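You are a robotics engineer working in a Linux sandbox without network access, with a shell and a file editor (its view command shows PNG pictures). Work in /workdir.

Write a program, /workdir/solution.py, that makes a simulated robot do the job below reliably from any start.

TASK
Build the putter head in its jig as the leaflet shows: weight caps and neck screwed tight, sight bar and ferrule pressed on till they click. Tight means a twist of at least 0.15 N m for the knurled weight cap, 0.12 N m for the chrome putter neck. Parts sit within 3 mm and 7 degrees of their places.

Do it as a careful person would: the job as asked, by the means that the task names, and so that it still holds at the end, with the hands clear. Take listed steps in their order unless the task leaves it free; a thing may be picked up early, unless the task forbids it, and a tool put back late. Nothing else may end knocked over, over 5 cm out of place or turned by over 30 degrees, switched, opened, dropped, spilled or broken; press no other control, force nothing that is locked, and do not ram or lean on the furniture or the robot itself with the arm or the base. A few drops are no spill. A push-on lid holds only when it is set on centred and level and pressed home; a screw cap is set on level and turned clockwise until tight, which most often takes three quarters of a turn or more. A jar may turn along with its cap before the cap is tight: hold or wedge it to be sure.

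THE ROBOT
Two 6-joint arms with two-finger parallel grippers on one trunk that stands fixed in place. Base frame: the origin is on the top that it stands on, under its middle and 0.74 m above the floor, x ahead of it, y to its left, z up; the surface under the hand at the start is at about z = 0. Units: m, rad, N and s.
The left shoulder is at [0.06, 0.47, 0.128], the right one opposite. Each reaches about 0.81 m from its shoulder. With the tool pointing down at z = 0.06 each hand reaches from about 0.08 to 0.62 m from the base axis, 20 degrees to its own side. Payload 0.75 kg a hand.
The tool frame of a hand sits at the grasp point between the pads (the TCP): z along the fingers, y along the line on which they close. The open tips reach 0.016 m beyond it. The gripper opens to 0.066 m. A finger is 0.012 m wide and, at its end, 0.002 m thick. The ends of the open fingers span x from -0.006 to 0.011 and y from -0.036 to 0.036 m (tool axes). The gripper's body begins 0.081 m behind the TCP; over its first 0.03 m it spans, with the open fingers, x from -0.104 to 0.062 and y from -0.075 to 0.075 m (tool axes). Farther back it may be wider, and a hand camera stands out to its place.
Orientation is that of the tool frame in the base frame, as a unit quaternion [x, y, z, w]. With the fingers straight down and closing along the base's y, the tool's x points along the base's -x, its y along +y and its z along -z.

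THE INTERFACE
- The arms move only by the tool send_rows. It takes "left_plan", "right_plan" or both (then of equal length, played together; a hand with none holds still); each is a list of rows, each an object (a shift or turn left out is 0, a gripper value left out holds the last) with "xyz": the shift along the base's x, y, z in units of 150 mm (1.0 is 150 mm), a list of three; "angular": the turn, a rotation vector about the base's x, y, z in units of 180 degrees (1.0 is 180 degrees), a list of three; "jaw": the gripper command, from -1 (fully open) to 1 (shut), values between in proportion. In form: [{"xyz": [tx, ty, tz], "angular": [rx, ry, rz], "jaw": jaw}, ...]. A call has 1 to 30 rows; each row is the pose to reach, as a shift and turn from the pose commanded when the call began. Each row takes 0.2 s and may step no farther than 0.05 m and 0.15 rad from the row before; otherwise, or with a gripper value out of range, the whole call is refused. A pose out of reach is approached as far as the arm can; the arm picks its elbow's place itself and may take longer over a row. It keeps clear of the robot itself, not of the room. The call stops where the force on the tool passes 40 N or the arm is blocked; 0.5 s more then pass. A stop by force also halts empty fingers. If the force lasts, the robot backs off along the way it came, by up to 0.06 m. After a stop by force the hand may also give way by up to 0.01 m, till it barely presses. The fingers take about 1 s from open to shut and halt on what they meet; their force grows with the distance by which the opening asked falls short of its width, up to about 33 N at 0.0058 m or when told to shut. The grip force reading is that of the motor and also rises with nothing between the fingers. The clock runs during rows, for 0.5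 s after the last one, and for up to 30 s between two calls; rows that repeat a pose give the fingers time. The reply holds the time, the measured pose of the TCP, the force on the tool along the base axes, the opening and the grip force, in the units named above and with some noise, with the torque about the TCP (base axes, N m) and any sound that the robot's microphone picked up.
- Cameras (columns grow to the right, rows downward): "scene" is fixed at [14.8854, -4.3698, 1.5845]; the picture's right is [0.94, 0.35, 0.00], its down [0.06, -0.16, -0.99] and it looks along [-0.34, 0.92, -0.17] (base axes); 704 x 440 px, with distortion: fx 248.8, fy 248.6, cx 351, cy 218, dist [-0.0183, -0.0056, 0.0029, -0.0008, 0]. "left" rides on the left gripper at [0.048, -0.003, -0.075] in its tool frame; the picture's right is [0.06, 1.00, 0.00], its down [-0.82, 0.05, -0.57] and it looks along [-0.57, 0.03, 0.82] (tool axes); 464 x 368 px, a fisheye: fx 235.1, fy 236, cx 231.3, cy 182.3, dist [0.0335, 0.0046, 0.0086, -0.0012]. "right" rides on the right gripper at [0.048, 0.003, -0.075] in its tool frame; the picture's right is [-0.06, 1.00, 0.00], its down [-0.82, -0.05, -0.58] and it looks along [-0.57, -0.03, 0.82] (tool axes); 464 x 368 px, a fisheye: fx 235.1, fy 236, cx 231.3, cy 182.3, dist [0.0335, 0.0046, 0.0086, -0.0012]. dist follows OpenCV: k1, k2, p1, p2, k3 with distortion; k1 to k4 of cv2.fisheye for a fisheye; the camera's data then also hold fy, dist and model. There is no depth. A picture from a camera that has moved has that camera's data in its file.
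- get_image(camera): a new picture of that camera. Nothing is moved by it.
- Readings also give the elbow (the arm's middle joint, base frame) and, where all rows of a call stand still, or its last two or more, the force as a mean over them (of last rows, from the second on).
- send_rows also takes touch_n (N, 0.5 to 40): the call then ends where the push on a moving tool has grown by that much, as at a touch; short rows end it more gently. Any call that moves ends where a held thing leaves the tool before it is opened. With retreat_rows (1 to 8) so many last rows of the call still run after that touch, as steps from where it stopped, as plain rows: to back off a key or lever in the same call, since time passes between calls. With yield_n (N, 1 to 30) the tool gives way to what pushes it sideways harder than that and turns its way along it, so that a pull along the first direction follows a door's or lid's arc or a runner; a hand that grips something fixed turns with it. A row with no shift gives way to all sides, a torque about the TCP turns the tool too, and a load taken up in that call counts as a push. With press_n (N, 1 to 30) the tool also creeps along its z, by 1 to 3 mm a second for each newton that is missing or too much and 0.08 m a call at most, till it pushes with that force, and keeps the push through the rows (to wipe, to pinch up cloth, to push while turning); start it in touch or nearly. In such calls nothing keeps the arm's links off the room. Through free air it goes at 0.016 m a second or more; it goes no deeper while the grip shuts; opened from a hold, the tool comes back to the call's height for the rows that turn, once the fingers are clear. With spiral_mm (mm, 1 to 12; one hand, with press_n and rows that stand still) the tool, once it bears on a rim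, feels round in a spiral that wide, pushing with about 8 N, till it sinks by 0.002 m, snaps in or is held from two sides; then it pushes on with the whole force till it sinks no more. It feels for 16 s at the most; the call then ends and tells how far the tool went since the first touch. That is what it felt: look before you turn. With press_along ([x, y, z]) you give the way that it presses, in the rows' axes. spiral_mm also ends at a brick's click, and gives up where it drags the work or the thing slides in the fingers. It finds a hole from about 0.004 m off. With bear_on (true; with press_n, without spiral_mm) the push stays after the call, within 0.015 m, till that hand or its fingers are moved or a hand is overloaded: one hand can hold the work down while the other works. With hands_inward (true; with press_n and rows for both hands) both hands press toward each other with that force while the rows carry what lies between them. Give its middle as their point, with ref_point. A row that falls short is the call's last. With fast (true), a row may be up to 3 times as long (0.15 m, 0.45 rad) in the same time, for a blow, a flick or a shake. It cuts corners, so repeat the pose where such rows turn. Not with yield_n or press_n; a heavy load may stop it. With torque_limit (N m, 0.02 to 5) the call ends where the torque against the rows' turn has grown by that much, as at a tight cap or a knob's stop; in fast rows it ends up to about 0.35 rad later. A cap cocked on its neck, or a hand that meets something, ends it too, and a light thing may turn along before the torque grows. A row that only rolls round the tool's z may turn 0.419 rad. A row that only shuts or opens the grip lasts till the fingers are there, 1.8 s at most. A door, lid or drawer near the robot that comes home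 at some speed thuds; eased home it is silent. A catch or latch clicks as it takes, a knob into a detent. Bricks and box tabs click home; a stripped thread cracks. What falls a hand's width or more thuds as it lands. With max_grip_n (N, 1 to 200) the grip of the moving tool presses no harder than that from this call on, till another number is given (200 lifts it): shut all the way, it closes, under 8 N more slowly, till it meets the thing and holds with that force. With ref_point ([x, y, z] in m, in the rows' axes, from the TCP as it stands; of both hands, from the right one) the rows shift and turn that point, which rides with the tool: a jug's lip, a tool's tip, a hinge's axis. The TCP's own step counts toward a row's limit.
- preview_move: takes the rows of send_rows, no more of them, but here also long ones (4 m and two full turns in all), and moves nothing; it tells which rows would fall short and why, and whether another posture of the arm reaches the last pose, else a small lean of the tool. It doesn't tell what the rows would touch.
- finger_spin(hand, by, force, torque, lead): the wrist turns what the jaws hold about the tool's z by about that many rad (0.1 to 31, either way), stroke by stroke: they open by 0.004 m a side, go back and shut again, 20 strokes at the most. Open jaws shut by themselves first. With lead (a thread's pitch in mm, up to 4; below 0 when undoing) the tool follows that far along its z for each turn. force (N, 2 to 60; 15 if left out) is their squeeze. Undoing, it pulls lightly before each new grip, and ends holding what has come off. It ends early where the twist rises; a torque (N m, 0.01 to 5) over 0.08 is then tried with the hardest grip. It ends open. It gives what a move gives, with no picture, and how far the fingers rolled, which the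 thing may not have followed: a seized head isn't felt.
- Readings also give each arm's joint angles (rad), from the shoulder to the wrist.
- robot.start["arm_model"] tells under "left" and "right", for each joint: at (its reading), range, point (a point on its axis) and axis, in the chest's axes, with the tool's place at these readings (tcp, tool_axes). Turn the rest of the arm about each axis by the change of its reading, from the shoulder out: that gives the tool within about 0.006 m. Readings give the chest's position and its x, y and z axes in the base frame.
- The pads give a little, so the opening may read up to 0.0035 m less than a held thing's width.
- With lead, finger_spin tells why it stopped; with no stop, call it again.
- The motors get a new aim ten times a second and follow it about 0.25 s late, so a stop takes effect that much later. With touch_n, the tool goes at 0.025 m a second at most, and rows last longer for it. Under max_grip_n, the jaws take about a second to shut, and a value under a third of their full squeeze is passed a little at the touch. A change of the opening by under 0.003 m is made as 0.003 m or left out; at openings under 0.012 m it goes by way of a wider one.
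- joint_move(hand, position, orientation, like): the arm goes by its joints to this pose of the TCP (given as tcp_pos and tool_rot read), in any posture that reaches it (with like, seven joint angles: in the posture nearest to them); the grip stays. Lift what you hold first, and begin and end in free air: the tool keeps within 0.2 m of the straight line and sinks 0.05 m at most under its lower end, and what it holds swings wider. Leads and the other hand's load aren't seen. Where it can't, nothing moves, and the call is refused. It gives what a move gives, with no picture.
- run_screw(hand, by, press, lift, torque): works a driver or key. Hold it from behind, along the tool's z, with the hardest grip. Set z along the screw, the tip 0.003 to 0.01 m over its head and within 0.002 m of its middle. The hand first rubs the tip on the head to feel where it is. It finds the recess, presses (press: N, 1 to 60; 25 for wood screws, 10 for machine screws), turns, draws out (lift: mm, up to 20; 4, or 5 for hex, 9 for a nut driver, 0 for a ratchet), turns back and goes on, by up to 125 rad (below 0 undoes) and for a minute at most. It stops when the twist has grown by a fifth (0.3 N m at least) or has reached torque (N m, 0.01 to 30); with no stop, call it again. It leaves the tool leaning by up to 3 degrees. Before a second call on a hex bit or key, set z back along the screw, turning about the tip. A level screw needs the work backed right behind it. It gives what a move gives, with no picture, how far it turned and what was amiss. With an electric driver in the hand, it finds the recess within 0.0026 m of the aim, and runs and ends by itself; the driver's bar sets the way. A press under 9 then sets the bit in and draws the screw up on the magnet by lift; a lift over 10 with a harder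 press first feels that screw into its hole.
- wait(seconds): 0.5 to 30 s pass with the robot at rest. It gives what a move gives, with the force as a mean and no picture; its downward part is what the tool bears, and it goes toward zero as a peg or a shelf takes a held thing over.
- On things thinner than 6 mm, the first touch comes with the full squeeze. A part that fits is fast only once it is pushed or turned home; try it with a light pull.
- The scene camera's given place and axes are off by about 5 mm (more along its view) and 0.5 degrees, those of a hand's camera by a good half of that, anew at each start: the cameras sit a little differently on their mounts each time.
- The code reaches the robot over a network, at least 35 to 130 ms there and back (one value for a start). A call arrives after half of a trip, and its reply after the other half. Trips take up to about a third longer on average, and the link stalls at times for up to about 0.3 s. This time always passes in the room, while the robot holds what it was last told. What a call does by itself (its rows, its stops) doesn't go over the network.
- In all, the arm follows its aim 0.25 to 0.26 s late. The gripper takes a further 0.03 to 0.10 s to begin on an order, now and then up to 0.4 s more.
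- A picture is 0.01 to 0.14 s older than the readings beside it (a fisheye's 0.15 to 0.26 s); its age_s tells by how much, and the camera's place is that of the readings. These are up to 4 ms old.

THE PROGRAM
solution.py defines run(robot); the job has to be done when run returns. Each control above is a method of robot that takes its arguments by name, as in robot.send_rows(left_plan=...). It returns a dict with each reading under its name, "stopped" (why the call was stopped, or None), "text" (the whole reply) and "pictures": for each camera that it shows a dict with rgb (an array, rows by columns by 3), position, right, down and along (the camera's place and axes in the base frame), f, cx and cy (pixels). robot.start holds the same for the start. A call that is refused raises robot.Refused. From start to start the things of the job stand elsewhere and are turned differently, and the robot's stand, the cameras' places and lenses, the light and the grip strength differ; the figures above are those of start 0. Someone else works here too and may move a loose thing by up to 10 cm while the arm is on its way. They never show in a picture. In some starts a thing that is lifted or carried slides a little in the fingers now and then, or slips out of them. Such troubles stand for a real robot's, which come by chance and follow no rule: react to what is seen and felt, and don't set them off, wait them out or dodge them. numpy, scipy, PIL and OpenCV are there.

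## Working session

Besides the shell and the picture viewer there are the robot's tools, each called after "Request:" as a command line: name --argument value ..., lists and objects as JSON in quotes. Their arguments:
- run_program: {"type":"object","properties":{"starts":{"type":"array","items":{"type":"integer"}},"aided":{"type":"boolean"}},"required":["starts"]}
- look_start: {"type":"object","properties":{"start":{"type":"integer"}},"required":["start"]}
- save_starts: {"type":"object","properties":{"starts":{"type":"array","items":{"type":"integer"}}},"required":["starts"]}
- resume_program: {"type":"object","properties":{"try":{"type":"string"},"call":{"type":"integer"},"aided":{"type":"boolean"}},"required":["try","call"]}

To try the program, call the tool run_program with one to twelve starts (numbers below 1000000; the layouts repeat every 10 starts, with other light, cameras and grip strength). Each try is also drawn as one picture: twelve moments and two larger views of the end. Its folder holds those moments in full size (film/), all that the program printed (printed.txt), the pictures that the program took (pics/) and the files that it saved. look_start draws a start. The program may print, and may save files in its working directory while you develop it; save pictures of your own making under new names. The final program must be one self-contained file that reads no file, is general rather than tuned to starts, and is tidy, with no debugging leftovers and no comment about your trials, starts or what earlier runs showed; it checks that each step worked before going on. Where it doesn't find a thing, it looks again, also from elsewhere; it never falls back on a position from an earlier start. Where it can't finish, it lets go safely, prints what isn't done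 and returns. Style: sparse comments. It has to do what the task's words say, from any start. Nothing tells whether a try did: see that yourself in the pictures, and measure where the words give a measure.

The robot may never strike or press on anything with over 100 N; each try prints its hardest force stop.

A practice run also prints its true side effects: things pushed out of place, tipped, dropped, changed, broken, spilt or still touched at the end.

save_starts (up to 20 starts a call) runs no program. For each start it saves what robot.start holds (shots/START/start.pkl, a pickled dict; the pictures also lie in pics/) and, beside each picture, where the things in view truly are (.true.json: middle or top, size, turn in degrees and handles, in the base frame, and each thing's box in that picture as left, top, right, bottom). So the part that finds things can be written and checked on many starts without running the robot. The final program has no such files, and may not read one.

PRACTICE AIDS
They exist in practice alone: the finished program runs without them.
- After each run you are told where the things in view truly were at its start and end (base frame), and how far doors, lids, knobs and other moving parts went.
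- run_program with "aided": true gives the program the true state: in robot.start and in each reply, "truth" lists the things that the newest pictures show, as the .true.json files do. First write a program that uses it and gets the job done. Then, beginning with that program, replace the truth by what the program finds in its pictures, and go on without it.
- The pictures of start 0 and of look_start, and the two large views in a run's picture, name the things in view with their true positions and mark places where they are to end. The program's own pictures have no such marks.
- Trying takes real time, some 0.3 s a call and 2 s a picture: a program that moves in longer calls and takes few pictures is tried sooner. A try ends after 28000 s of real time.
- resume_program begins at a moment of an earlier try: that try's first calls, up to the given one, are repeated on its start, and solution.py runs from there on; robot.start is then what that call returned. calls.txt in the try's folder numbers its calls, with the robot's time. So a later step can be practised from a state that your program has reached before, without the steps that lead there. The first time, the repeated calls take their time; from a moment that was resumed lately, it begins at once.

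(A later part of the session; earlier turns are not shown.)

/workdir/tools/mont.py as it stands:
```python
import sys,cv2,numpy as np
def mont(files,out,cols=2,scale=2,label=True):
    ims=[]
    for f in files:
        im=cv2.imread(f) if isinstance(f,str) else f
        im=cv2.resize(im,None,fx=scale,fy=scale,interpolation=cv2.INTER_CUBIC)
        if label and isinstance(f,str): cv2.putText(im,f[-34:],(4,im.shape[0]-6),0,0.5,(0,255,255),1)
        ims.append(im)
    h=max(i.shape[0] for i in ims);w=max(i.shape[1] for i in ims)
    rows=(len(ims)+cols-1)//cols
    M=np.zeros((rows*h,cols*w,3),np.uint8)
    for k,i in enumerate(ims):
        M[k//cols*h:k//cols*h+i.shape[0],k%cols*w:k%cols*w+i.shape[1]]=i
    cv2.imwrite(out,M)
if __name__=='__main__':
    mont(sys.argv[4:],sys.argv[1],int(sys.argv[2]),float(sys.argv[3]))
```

View /workdir/view/a.png

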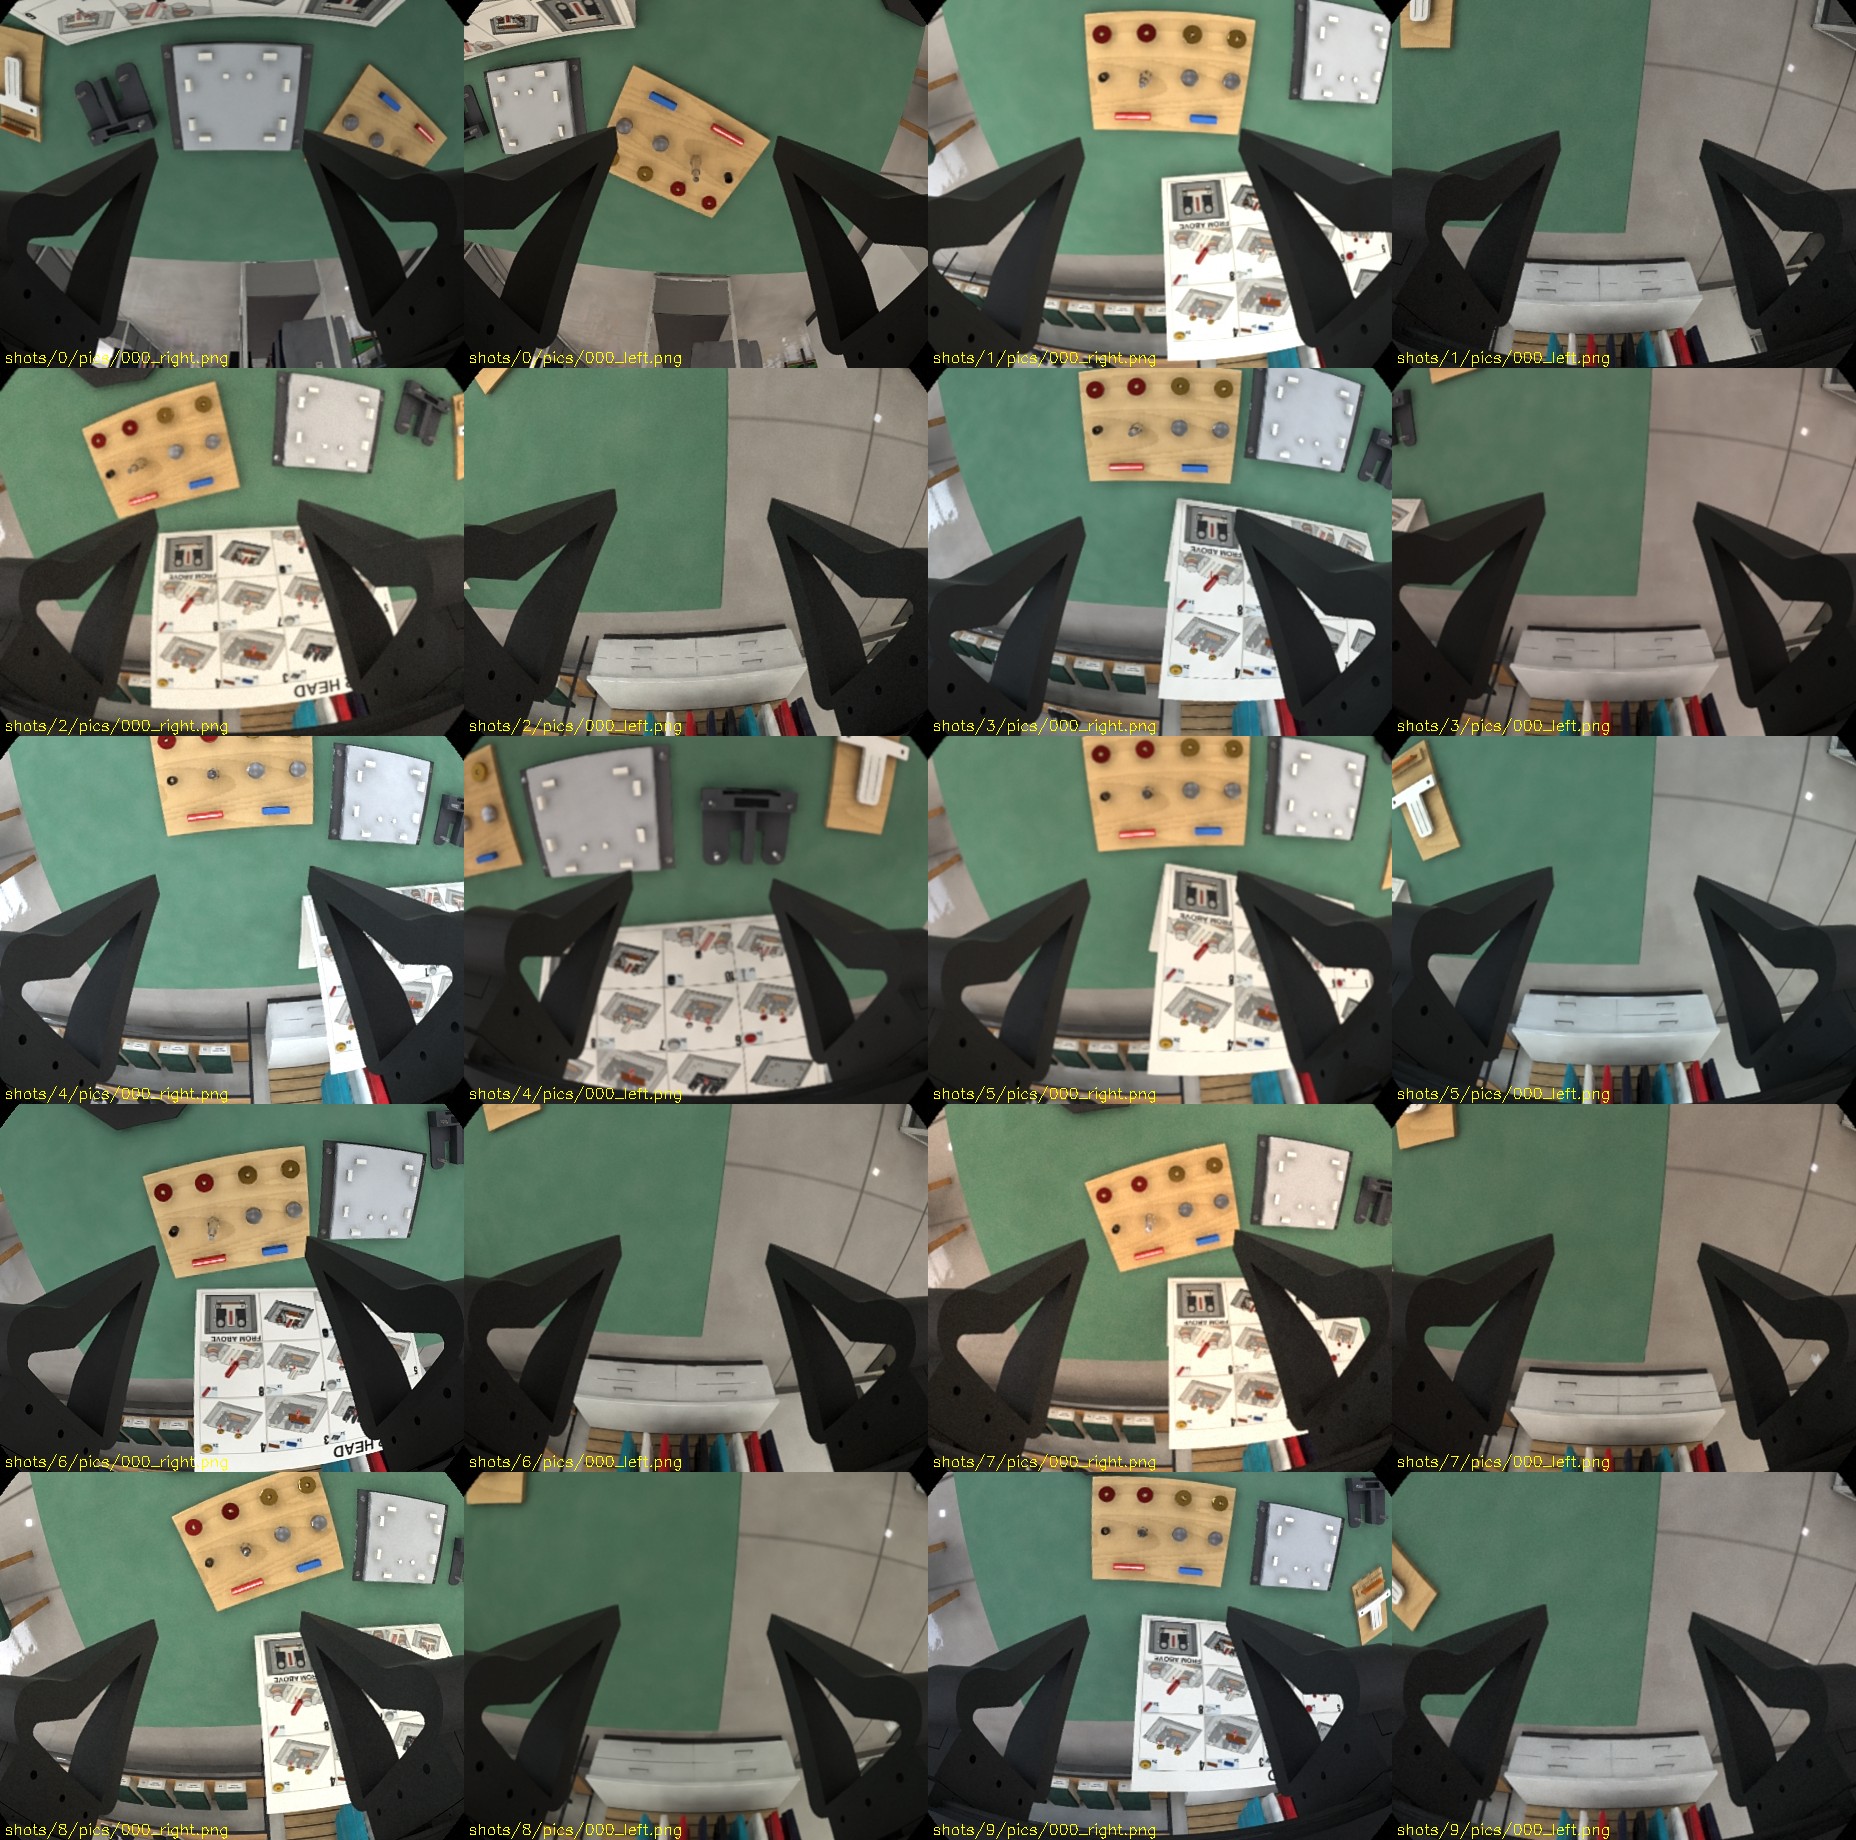

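View /workdir/view/b.png

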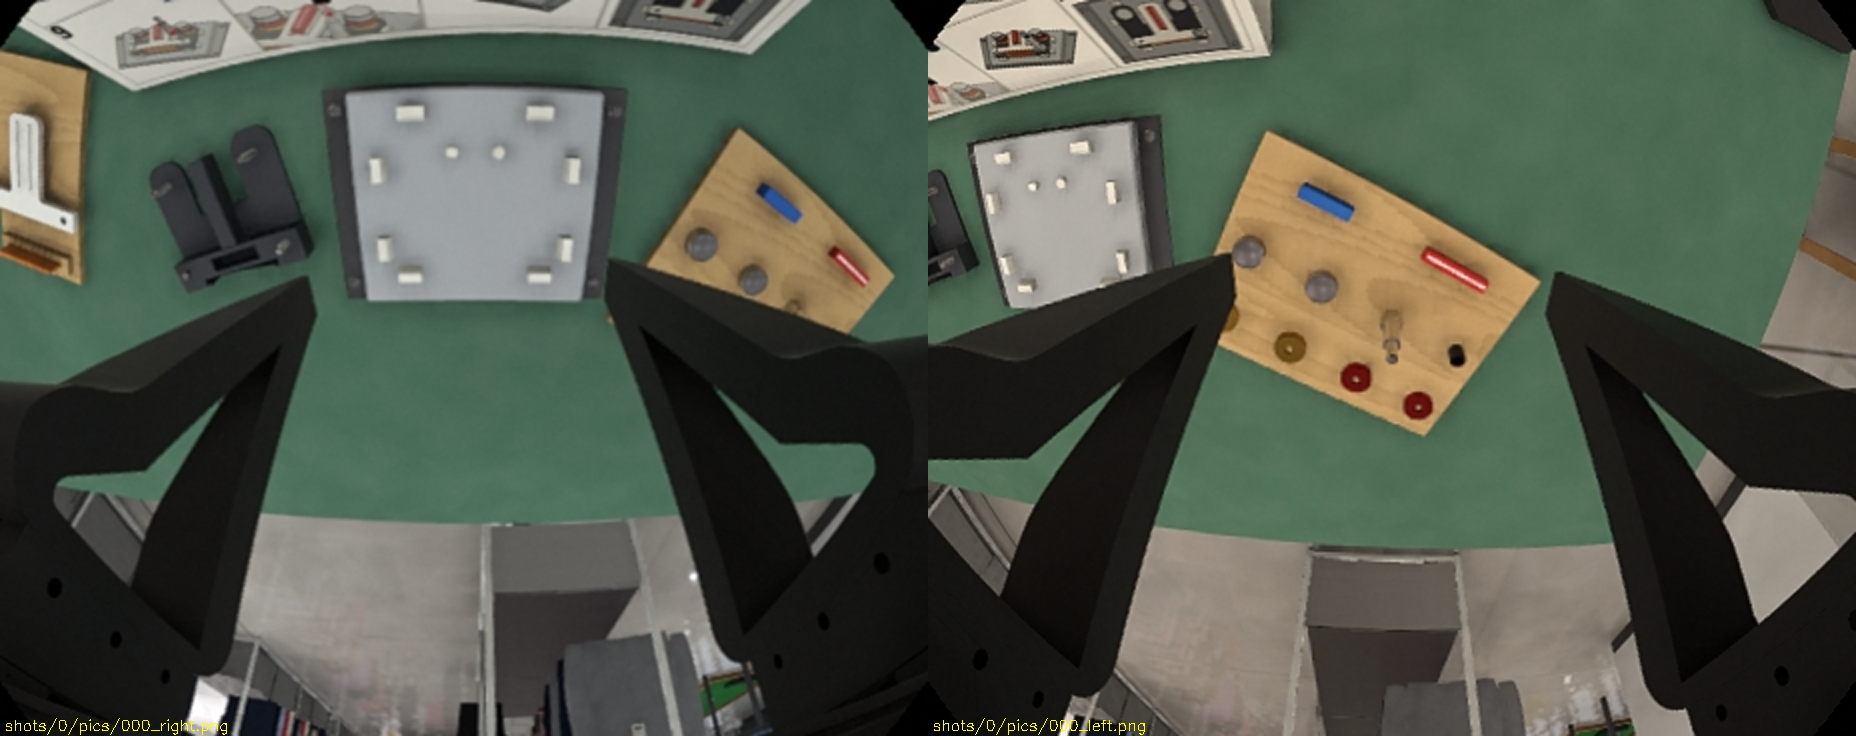

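```bash
cd /workdir; python3 tools/mont.py view/a.png 3 1 $(for s in 1 2 3 4 5 6 7 8 9; do echo shots/$s/pics/000_scene.png; done); cat shots/1/pics/000_scene.json; python3 tools/mont.py view/b.png 1 2.5 runs/002_start1/pics/000_scene.png
```

```text
{"position": [-0.0977, -0.0221, 0.6462], "right": [-0.3342, -0.9425, 0.0], "down": [-0.8312, 0.2947, -0.4715], "along": [0.4444, -0.1576, -0.8819], "f": 306.8, "cx": 351.0, "cy": 218.0, "fy": 306.5, "dist": [-0.0183, -0.0056, 0.0029, -0.0008, 0], "model": "radial", "age_s": 0.037}
```

View /workdir/view/a.png

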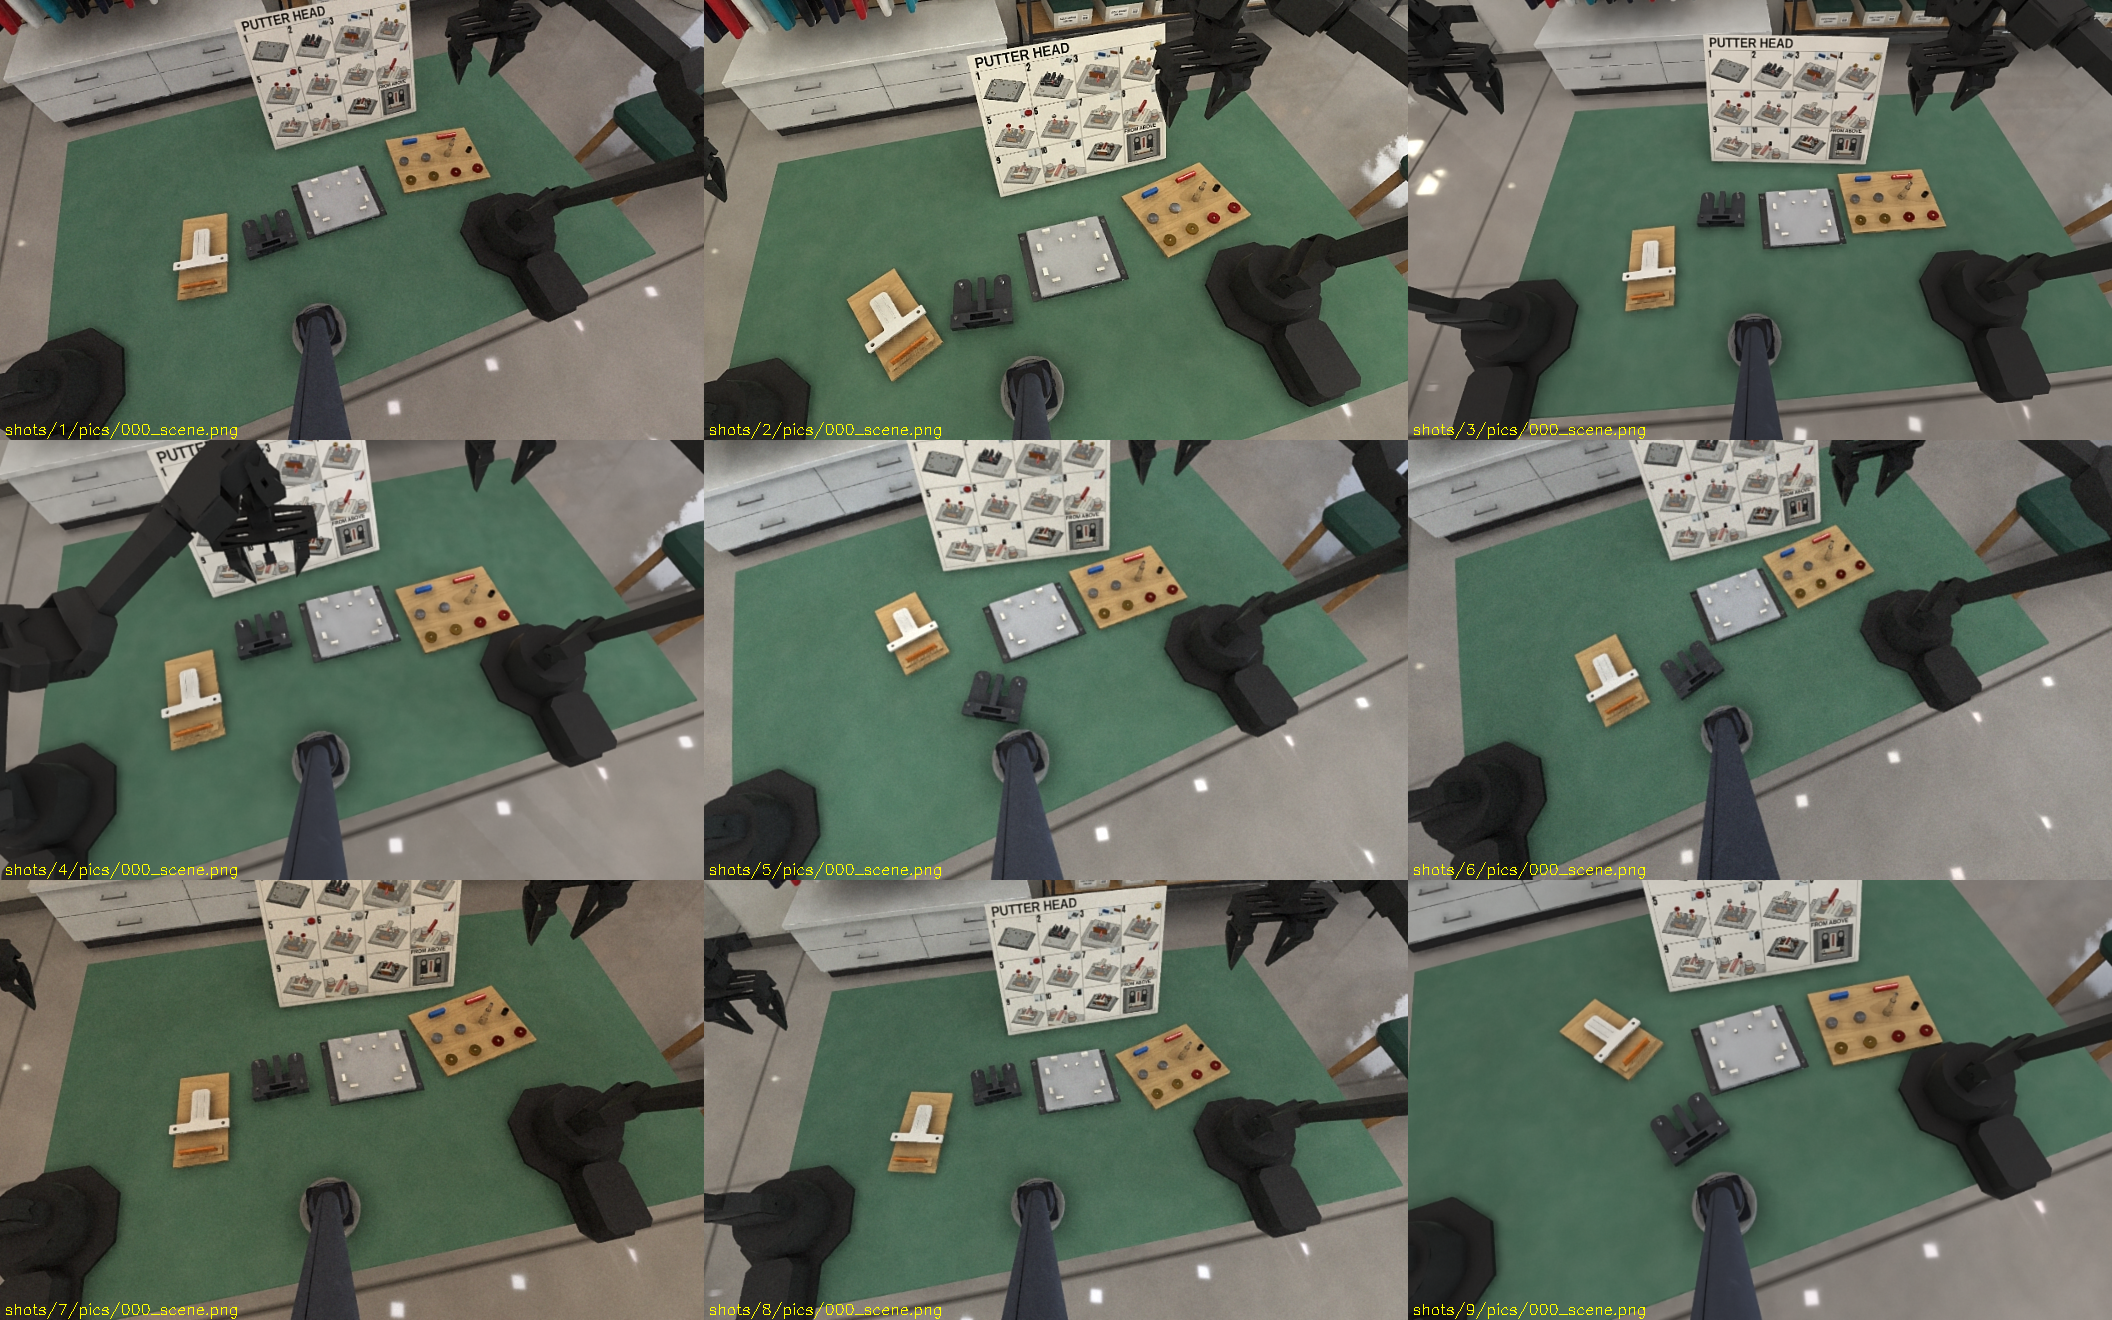

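View /workdir/view/b.png

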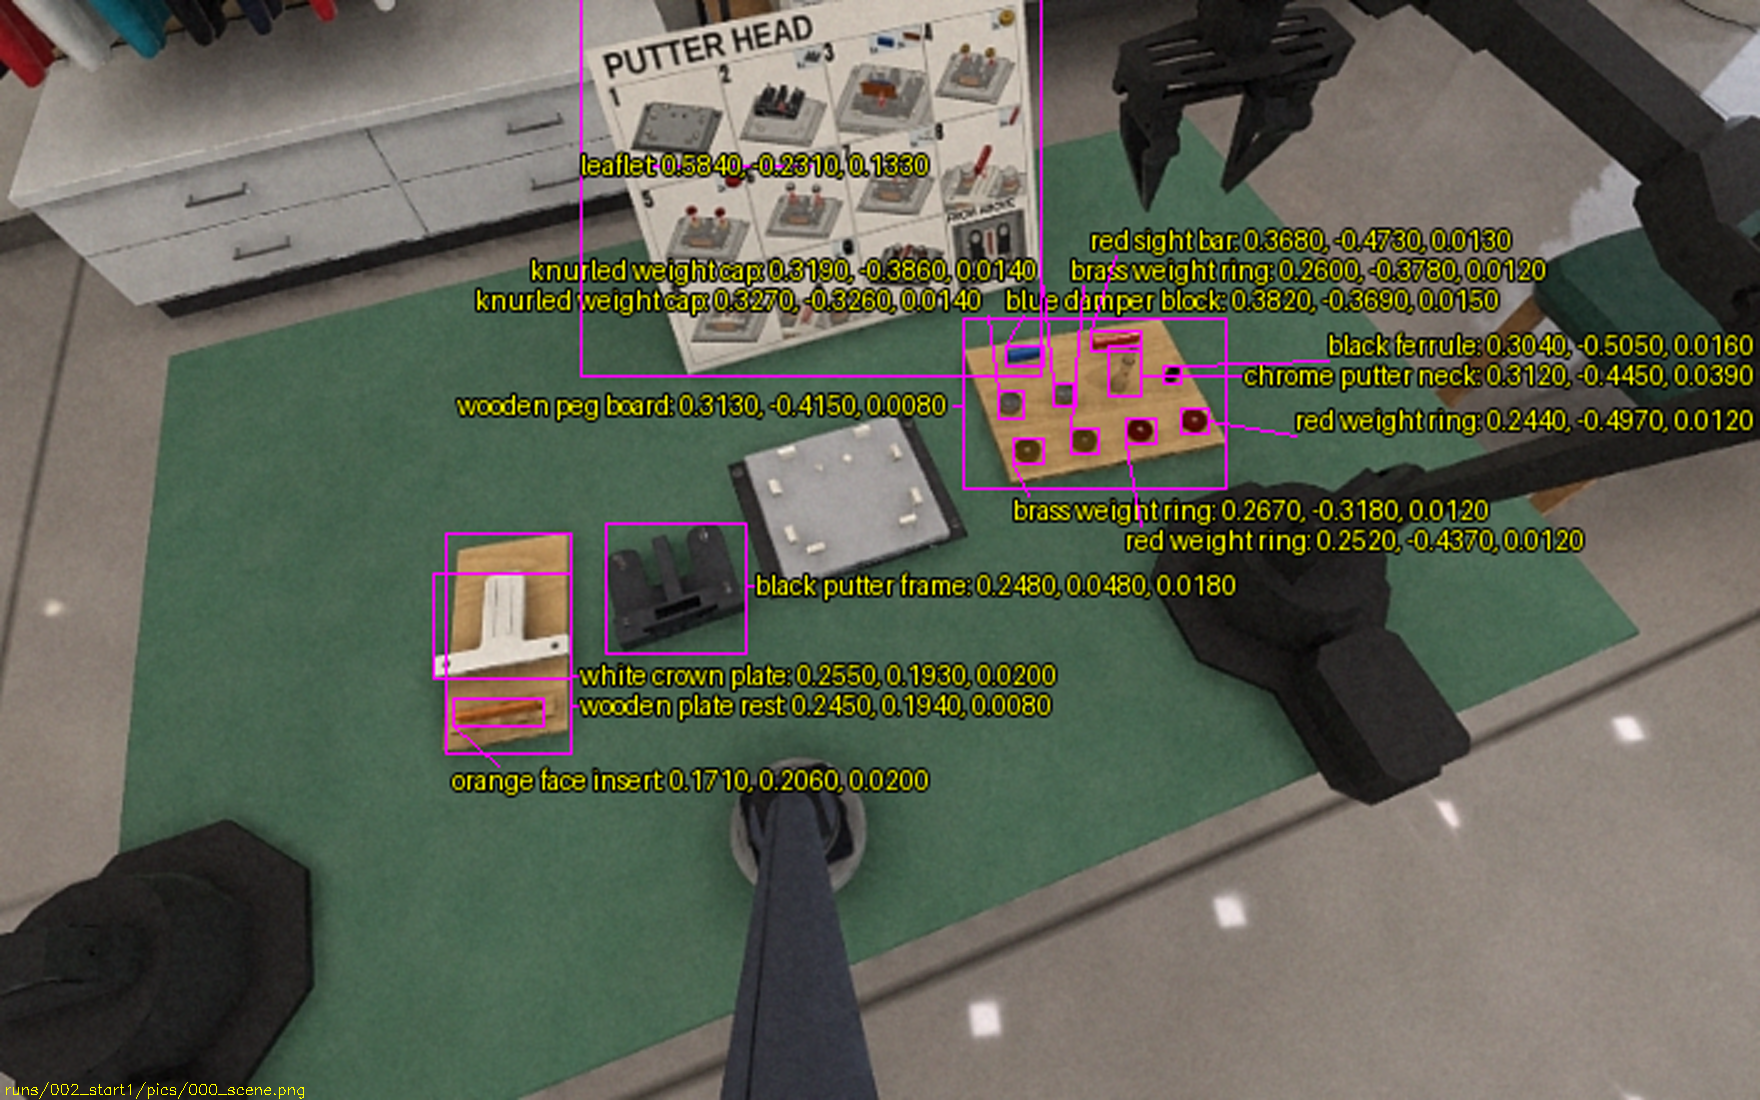

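Request:
save_starts --starts '[10,11,12,13,14,15,16,17,18,19,20,30,21,31]'

```text
shots/10: start.pkl, pics/000_scene.true.json, pics/000_right.true.json, pics/000_left.true.json
shots/11: start.pkl, pics/000_scene.true.json, pics/000_right.true.json, pics/000_left.true.json
shots/12: start.pkl, pics/000_scene.true.json, pics/000_right.true.json, pics/000_left.true.json
shots/13: start.pkl, pics/000_scene.true.json, pics/000_right.true.json, pics/000_left.true.json
shots/14: start.pkl, pics/000_scene.true.json, pics/000_right.true.json, pics/000_left.true.json
shots/15: start.pkl, pics/000_scene.true.json, pics/000_right.true.json, pics/000_left.true.json
shots/16: start.pkl, pics/000_scene.true.json, pics/000_right.true.json, pics/000_left.true.json
shots/17: start.pkl, pics/000_scene.true.json, pics/000_right.true.json, pics/000_left.true.json
shots/18: start.pkl, pics/000_scene.true.json, pics/000_right.true.json, pics/000_left.true.json
shots/19: start.pkl, pics/000_scene.true.json, pics/000_right.true.json, pics/000_left.true.json
shots/20: start.pkl, pics/000_scene.true.json, pics/000_right.true.json, pics/000_left.true.json
shots/30: start.pkl, pics/000_scene.true.json, pics/000_right.true.json, pics/000_left.true.json
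shots/21: start.pkl, pics/000_scene.true.json, pics/000_right.true.json, pics/000_left.true.json
shots/31: start.pkl, pics/000_scene.true.json, pics/000_right.true.json, pics/000_left.true.json
```

```bash
cd /workdir; python3 - <<'E'
import json,pickle
for s in [0,10,20,30,1,11,21,31,2,12,3,13,4,14]:
    t=json.load(open(f'shots/{s}/pics/000_scene.true.json'))
    d=pickle.load(open(f'shots/{s}/start.pkl','rb'))
    print(s,d['left_tcp_pos'],d['right_tcp_pos'], d['pictures']['scene']['position'],d['pictures']['scene']['f'],d['pictures']['left']['f'],d['pictures']['left']['cx'],d['pictures']['left']['dist'],d['pictures']['right']['f'])
    for x in t['things']:
        if x['name'] in ('black putter frame','wooden peg board','leaflet'):print('   ',x['name'],x['centre'],x['yaw'],x['size'])
E
python3 tools/mont.py view/a.png 3 1 $(for s in 10 20 30 11 21 31; do echo shots/$s/pics/000_scene.png; done)
python3 - <<'E'
import cv2
im=cv2.imread('/workdir/shots/2/pics/000_scene.png')[20:200,255:475]
cv2.imwrite('/workdir/view/b.png',cv2.resize(im,None,fx=7,fy=7,interpolation=cv2.INTER_CUBIC))
E
```

```text
0 [0.3243, 0.1416, 0.2624] [0.3274, -0.1307, 0.2413] [14.8854 -4.3698  1.5845] 248.8 235.1 231.3 [ 0.0335  0.0046  0.0086 -0.0012] 235.1
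    black putter frame [0.368, -0.303, 0.018] 102.0 [0.112, 0.1, 0.035]
    leaflet [0.166, -0.152, 0.133] 92.0 [0.42, 0.193, 0.265]
    wooden peg board [0.435, 0.126, 0.008] 65.0 [0.23, 0.175, 0.015]
10 [0.3661, 0.2018, 0.214] [0.3284, -0.1266, 0.2134] [-0.0843 -0.0152  0.6587] 315.3 235.1 231.3 [ 0.0335  0.0046  0.0086 -0.0012] 235.1
    black putter frame [0.368, -0.303, 0.018] 102.0 [0.112, 0.1, 0.035]
    leaflet [0.166, -0.152, 0.133] 92.0 [0.42, 0.193, 0.265]
    wooden peg board [0.435, 0.126, 0.008] 65.0 [0.23, 0.175, 0.015]
20 [0.3636, 0.2061, 0.2138] [0.3181, -0.1534, 0.2492] [-0.0925 -0.0359  0.6577] 339.8 235.1 231.3 [ 0.0335  0.0046  0.0086 -0.0012] 235.1
    black putter frame [0.368, -0.303, 0.018] 102.0 [0.112, 0.1, 0.035]
    leaflet [0.166, -0.152, 0.133] 92.0 [0.42, 0.193, 0.265]
    wooden peg board [0.435, 0.126, 0.008] 65.0 [0.23, 0.175, 0.015]
30 [0.3303, 0.1257, 0.2131] [0.3319, -0.1175, 0.2427] [-0.0945 -0.0325  0.6536] 336.4 235.1 231.3 [ 0.0335  0.0046  0.0086 -0.0012] 235.1
    black putter frame [0.368, -0.303, 0.018] 102.0 [0.112, 0.1, 0.035]
    leaflet [0.166, -0.152, 0.133] 92.0 [0.42, 0.193, 0.265]
    wooden peg board [0.435, 0.126, 0.008] 65.0 [0.23, 0.175, 0.015]
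1 [0.3959, 0.468, 0.2679] [0.2974, -0.4141, 0.2759] [-0.0977 -0.0221  0.6462] 306.8 235.1 231.3 [ 0.0335  0.0046  0.0086 -0.0012] 235.1
    black putter frame [0.248, 0.048, 0.018] -89.0 [0.112, 0.1, 0.035]
    wooden peg board [0.313, -0.415, 0.008] -97.0 [0.23, 0.175, 0.015]
    leaflet [0.584, -0.231, 0.133] -89.0 [0.42, 0.193, 0.265]
11 [0.3945, 0.468, 0.2019] [0.3076, -0.4753, 0.3221] [-0.0911 -0.0303  0.656 ] 357.4 235.1 231.3 [ 0.0335  0.0046  0.0086 -0.0012] 235.1
    black putter frame [0.248, 0.048, 0.018] -89.0 [0.112, 0.1, 0.035]
    wooden peg board [0.313, -0.415, 0.008] -97.0 [0.23, 0.175, 0.015]
    leaflet [0.584, -0.231, 0.133] -89.0 [0.42, 0.193, 0.265]
21 [0.396, 0.4681, 0.2734] [0.3126, -0.4549, 0.2818] [-0.0985 -0.0114  0.6431] 318.7 235.1 231.3 [ 0.0335  0.0046  0.0086 -0.0012] 235.1
    black putter frame [0.248, 0.048, 0.018] -89.0 [0.112, 0.1, 0.035]
    wooden peg board [0.313, -0.415, 0.008] -97.0 [0.23, 0.175, 0.015]
    leaflet [0.584, -0.231, 0.133] -89.0 [0.42, 0.193, 0.265]
31 [0.3961, 0.4679, 0.2621] [0.3366, -0.4895, 0.2701] [-0.1021 -0.0148  0.6408] 311.1 235.1 231.3 [ 0.0335  0.0046  0.0086 -0.0012] 235.1
    black putter frame [0.248, 0.048, 0.018] -89.0 [0.112, 0.1, 0.035]
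    wooden peg board [0.313, -0.415, 0.008] -97.0 [0.23, 0.175, 0.015]
    leaflet [0.584, -0.231, 0.133] -89.0 [0.42, 0.193, 0.265]
2 [0.3945, 0.4681, 0.2024] [0.2735, -0.3172, 0.3052] [-0.0903 -0.0177  0.6522] 347.0 235.1 231.3 [ 0.0335  0.0046  0.0086 -0.0012] 235.1
    black putter frame [0.178, 0.061, 0.018] -97.0 [0.112, 0.1, 0.035]
    wooden peg board [0.285, -0.413, 0.008] -77.0 [0.23, 0.175, 0.015]
    leaflet [0.519, -0.218, 0.133] -88.0 [0.42, 0.193, 0.265]
12 [0.3954, 0.4683, 0.244] [0.3262, -0.3754, 0.2505] [-0.0924 -0.0161  0.6495] 365.4 235.1 231.3 [ 0.0335  0.0046  0.0086 -0.0012] 235.1
    black putter frame [0.178, 0.061, 0.018] -97.0 [0.112, 0.1, 0.035]
    wooden peg board [0.285, -0.413, 0.008] -77.0 [0.23, 0.175, 0.015]
    leaflet [0.519, -0.218, 0.133] -88.0 [0.42, 0.193, 0.265]
3 [0.3966, 0.4688, 0.2885] [0.323, -0.341, 0.2953] [-0.0917 -0.0052  0.6485] 306.3 235.1 231.3 [ 0.0335  0.0046  0.0086 -0.0012] 235.1
    black putter frame [0.318, 0.06, 0.018] -94.0 [0.112, 0.1, 0.035]
    wooden peg board [0.314, -0.361, 0.008] -90.0 [0.23, 0.175, 0.015]
    leaflet [0.55, -0.131, 0.133] -96.0 [0.42, 0.193, 0.265]
13 [0.2874, -0.0056, 0.2114] [0.3221, -0.3623, 0.3159] [-0.0956 -0.0073  0.645 ] 304.6 235.1 231.3 [ 0.0335  0.0046  0.0086 -0.0012] 235.1
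    black putter frame [0.318, 0.06, 0.018] -94.0 [0.112, 0.1, 0.035]
    leaflet [0.55, -0.131, 0.133] -96.0 [0.42, 0.193, 0.265]
    wooden peg board [0.314, -0.361, 0.008] -90.0 [0.23, 0.175, 0.015]
4 [0.2876, -0.0035, 0.2114] [0.301, -0.3823, 0.2946] [-0.0998 -0.0175  0.6432] 330.4 235.1 231.3 [ 0.0335  0.0046  0.0086 -0.0012] 235.1
    black putter frame [0.303, 0.06, 0.018] -89.0 [0.112, 0.1, 0.035]
    leaflet [0.543, -0.048, 0.133] -86.0 [0.42, 0.193, 0.265]
    wooden peg board [0.248, -0.377, 0.008] -88.0 [0.23, 0.175, 0.015]
14 [0.3962, 0.4702, 0.268] [0.2873, -0.351, 0.2745] [-0.0835 -0.0033  0.6578] 323.6 235.1 231.3 [ 0.0335  0.0046  0.0086 -0.0012] 235.1
    black putter frame [0.303, 0.06, 0.018] -89.0 [0.112, 0.1, 0.035]
    wooden peg board [0.248, -0.377, 0.008] -88.0 [0.23, 0.175, 0.015]
    leaflet [0.543, -0.048, 0.133] -86.0 [0.42, 0.193, 0.265]
```

View /workdir/view/a.png

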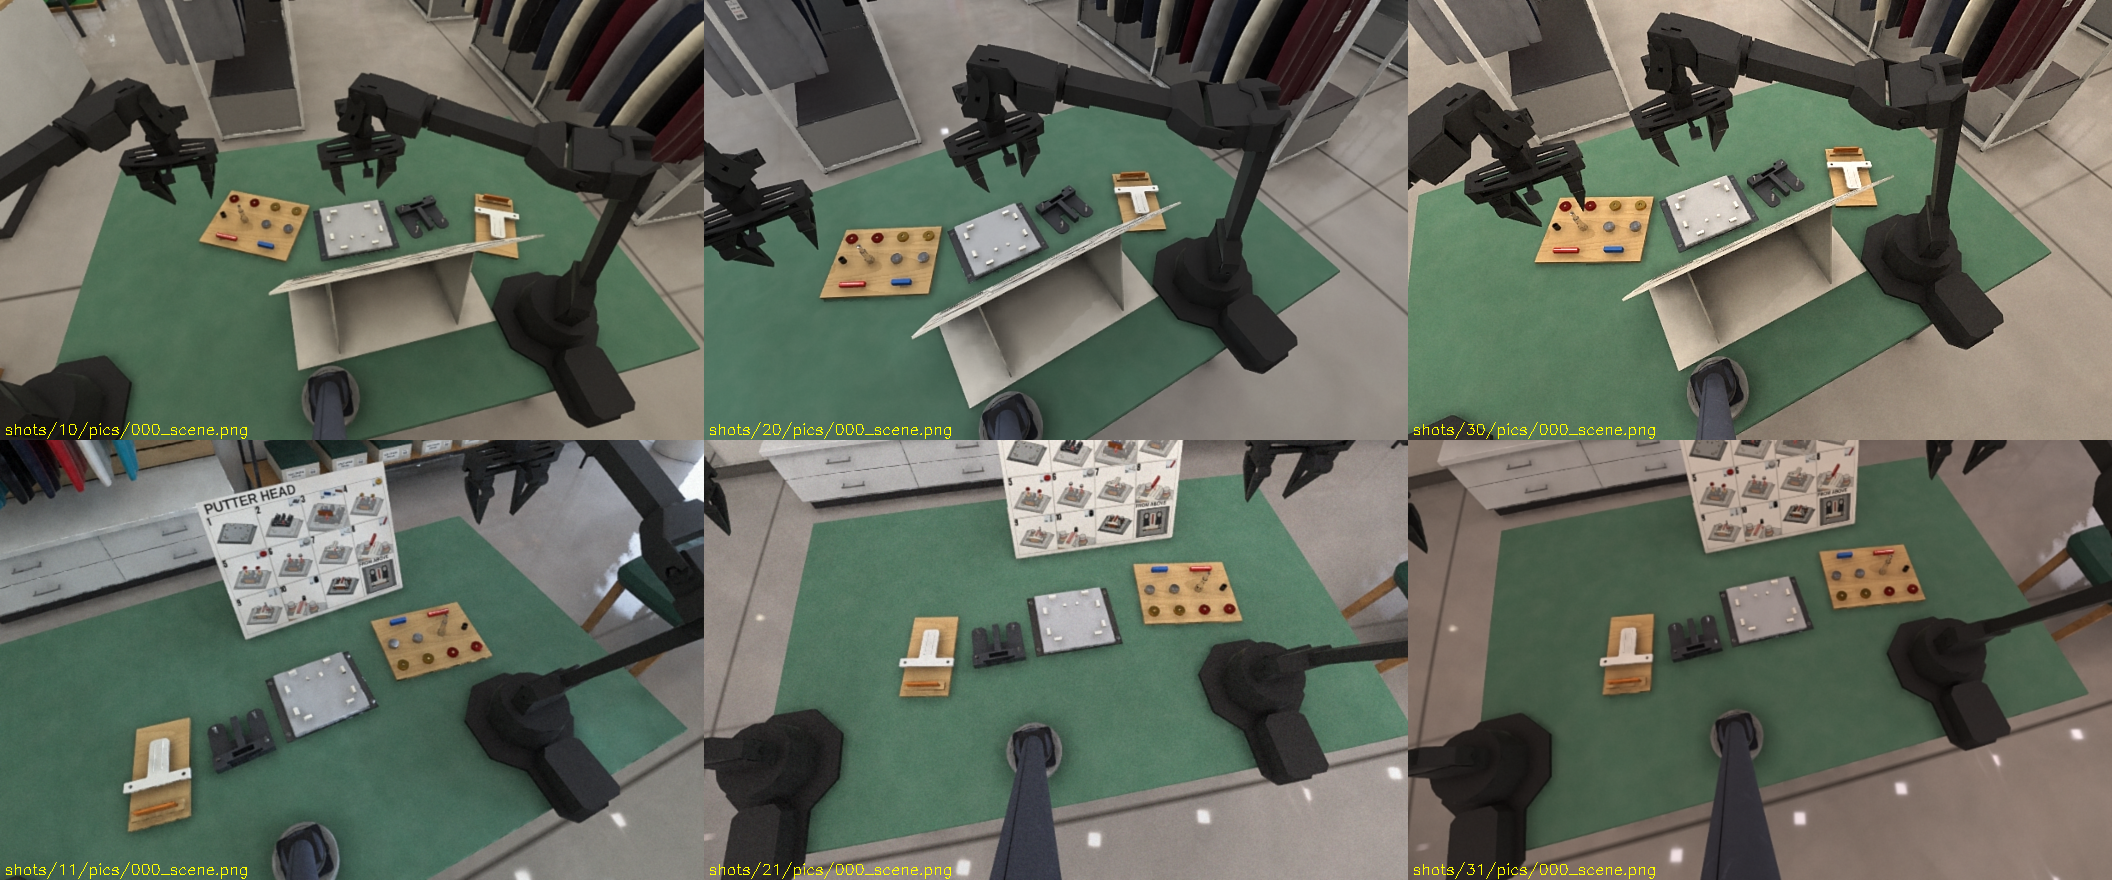

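View /workdir/view/b.png

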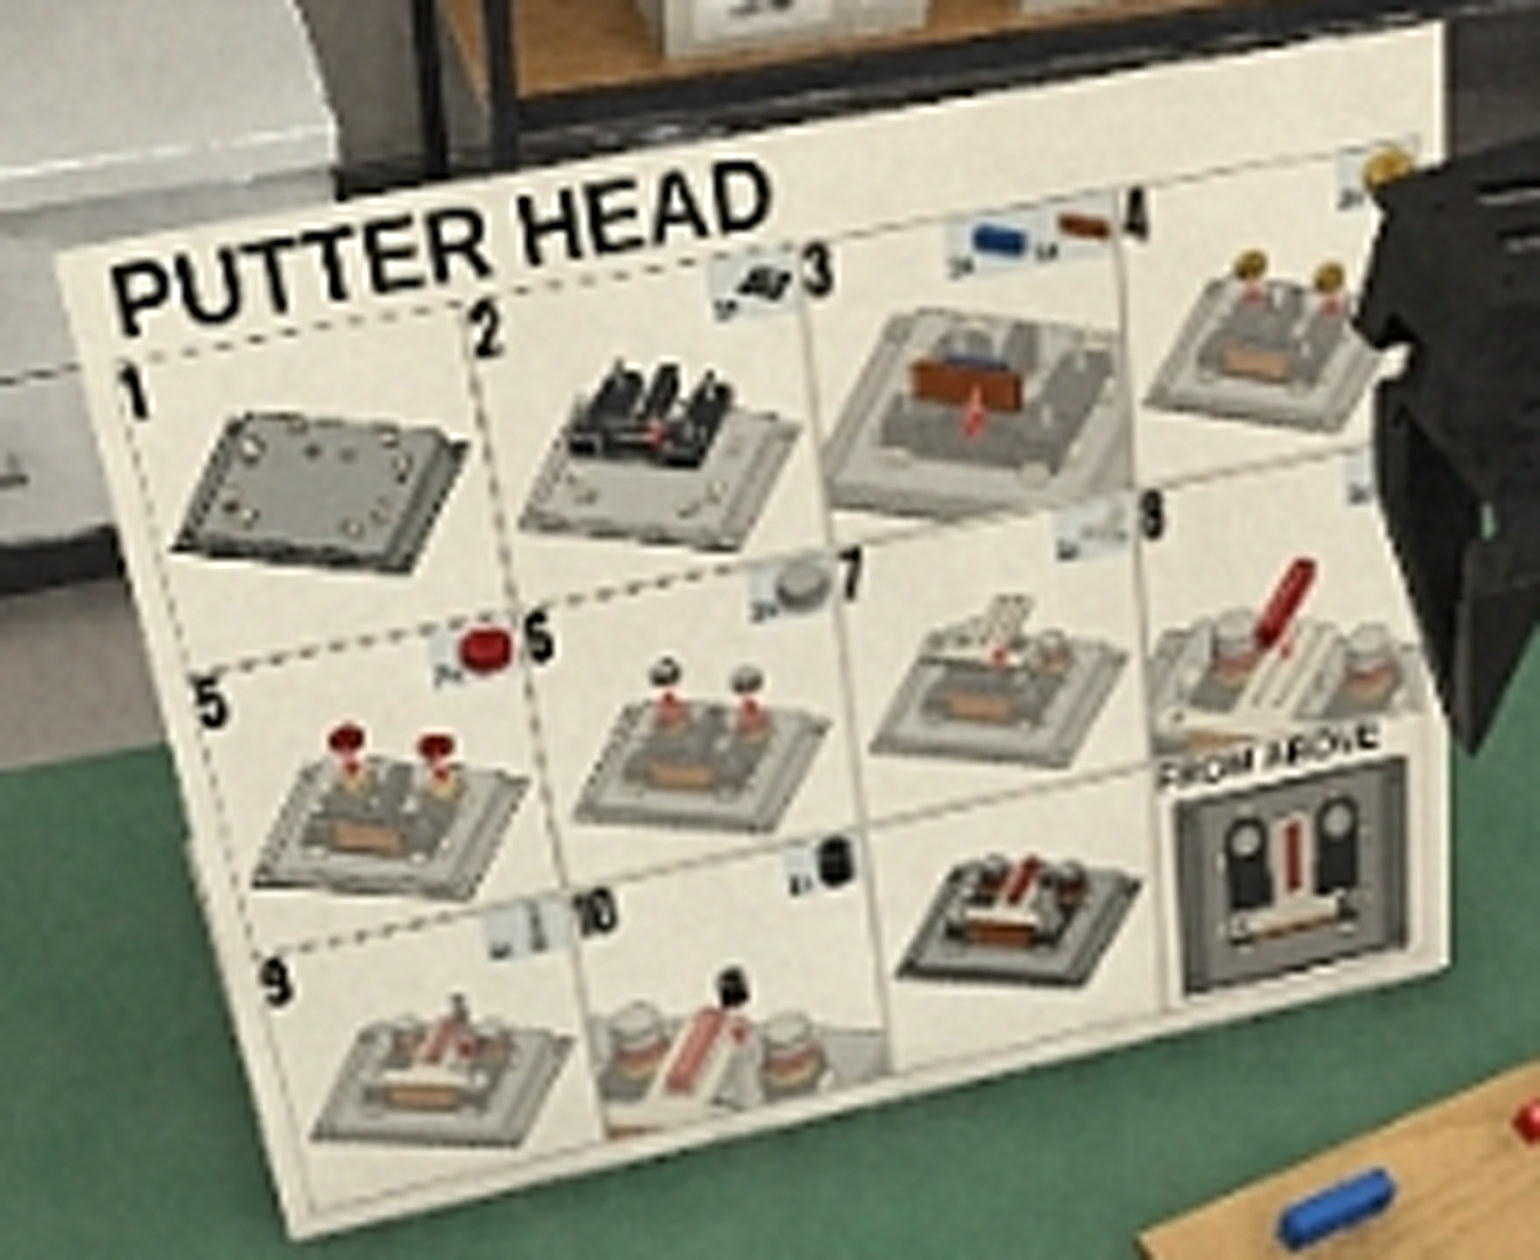

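```bash
cd /workdir; cat > tools/base0.py <<'E'
import numpy as np, pickle, time
from scipy.spatial.transform import Rotation as Rot
LOG=[]
def down(yaw=0.,tilt=0.):
    # yaw: heading the camera looks toward; tilt: fingers swung forward
    R0=np.array([[-1,0,0],[0,1,0],[0,0,-1.]])
    return Rot.from_euler('z',yaw).as_matrix()@Rot.from_euler('y',-tilt).as_matrix()@R0
class Arm:
    def __init__(s,robot,n):
        s.r=robot;s.n=n;s.upd(robot.start);s.cp=s.p.copy();s.cR=s.R.copy();s.jaw=-1
    def upd(s,d):
        s.d=d;s.p=np.array(d[s.n+'_tcp_pos']);s.R=Rot.from_quat(d[s.n+'_tool_rot']).as_matrix()
        s.f=np.array(d[s.n+'_ft_force']);s.q=np.array(d[s.n+'_joint angles'])
    def rows(s,rows,**k):
        t=time.time()
        d=s.r.send_rows(**{s.n+'_plan':rows},**k);s.upd(d)
        LOG.append(dict(kind='rows',arm=s.n,rows=rows,k=k,d={a:b for a,b in d.items() if a!='pictures'},pics=list(d.get('pictures',{})),dt=time.time()-t))
        return d
    def go(s,p,R=None,jaw=None,step=0.04,hold=1,**k):
        p=np.array(p,float);R=s.cR if R is None else R
        if jaw is not None:s.jaw=jaw
        dp=p-s.cp;dr=Rot.from_matrix(R@s.cR.T).as_rotvec()
        n=max(1,int(np.ceil(max(np.linalg.norm(dp)/step,np.linalg.norm(dr)/0.13))))
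        rows=[dict(xyz=list(dp*min(1,i/n)/0.15),angular=list(dr*min(1,i/n)/np.pi),jaw=s.jaw) for i in range(1,n+1+hold)]
        d=s.rows(rows[:30],**k);s.cp=p;s.cR=R
        LOG[-1].update(cp=p.copy(),cR=R.copy())
        print(s.n,'cmd',p.round(4),'err mm',((s.p-p)*1e3).round(1),'deg',np.degrees(Rot.from_matrix(s.R@R.T).as_rotvec()).round(2),'f',s.f,d['stopped'],list(d.get('pictures',{})),round(LOG[-1]['dt'],2))
        return d
    def pic(s,tag=''):
        t=time.time()
        d=s.r.get_image(camera=s.n);s.upd(d)
        LOG.append(dict(kind='pic',arm=s.n,tag=tag,d=d,dt=time.time()-t))
        return d
def save():
    pickle.dump(LOG,open('log.pkl','wb'))
E
cat tools/base0.py > solution.py; cat >> solution.py <<'E'
def run(robot):
    print([m for m in dir(robot) if not m.startswith('_')])
    print(robot.start.keys())
    a=Arm(robot,'right')
    try:
        d=a.go([0.28,-0.3,0.22],down(0,0.3)); print(d['text']); print(d.keys())
        d=a.pic(); print(d['text']); print(d.get('truth'))
        # leaflet, start 6
        c=np.array([0.549,-0.235,0]);yaw=np.radians(-5)
        fw=np.array([np.cos(yaw),np.sin(yaw),0]);lf=np.array([-np.sin(yaw),np.cos(yaw),0])
        lean=np.radians(22)
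        up=fw*np.sin(lean)+np.array([0,0,np.cos(lean)]);nrm=-fw*np.cos(lean)+np.array([0,0,np.sin(lean)])
        R=down(yaw,np.radians(30))
        for j,h in enumerate([0.22,0.14,0.065]):
            for y in ([-0.15,-0.05,0.05,0.15] if j%2==0 else [0.15,0.05,-0.05,-0.15]):
                tgt=c-fw*0.096+up*h+lf*y
                cam=tgt+nrm*0.145
                a.go(cam-R@np.array([0.048,0,-0.075]),R)
                a.pic('leaf')
        a.go([0.28,-0.3,0.16],down())
    finally: save()
E
```

```text
(no output)
```

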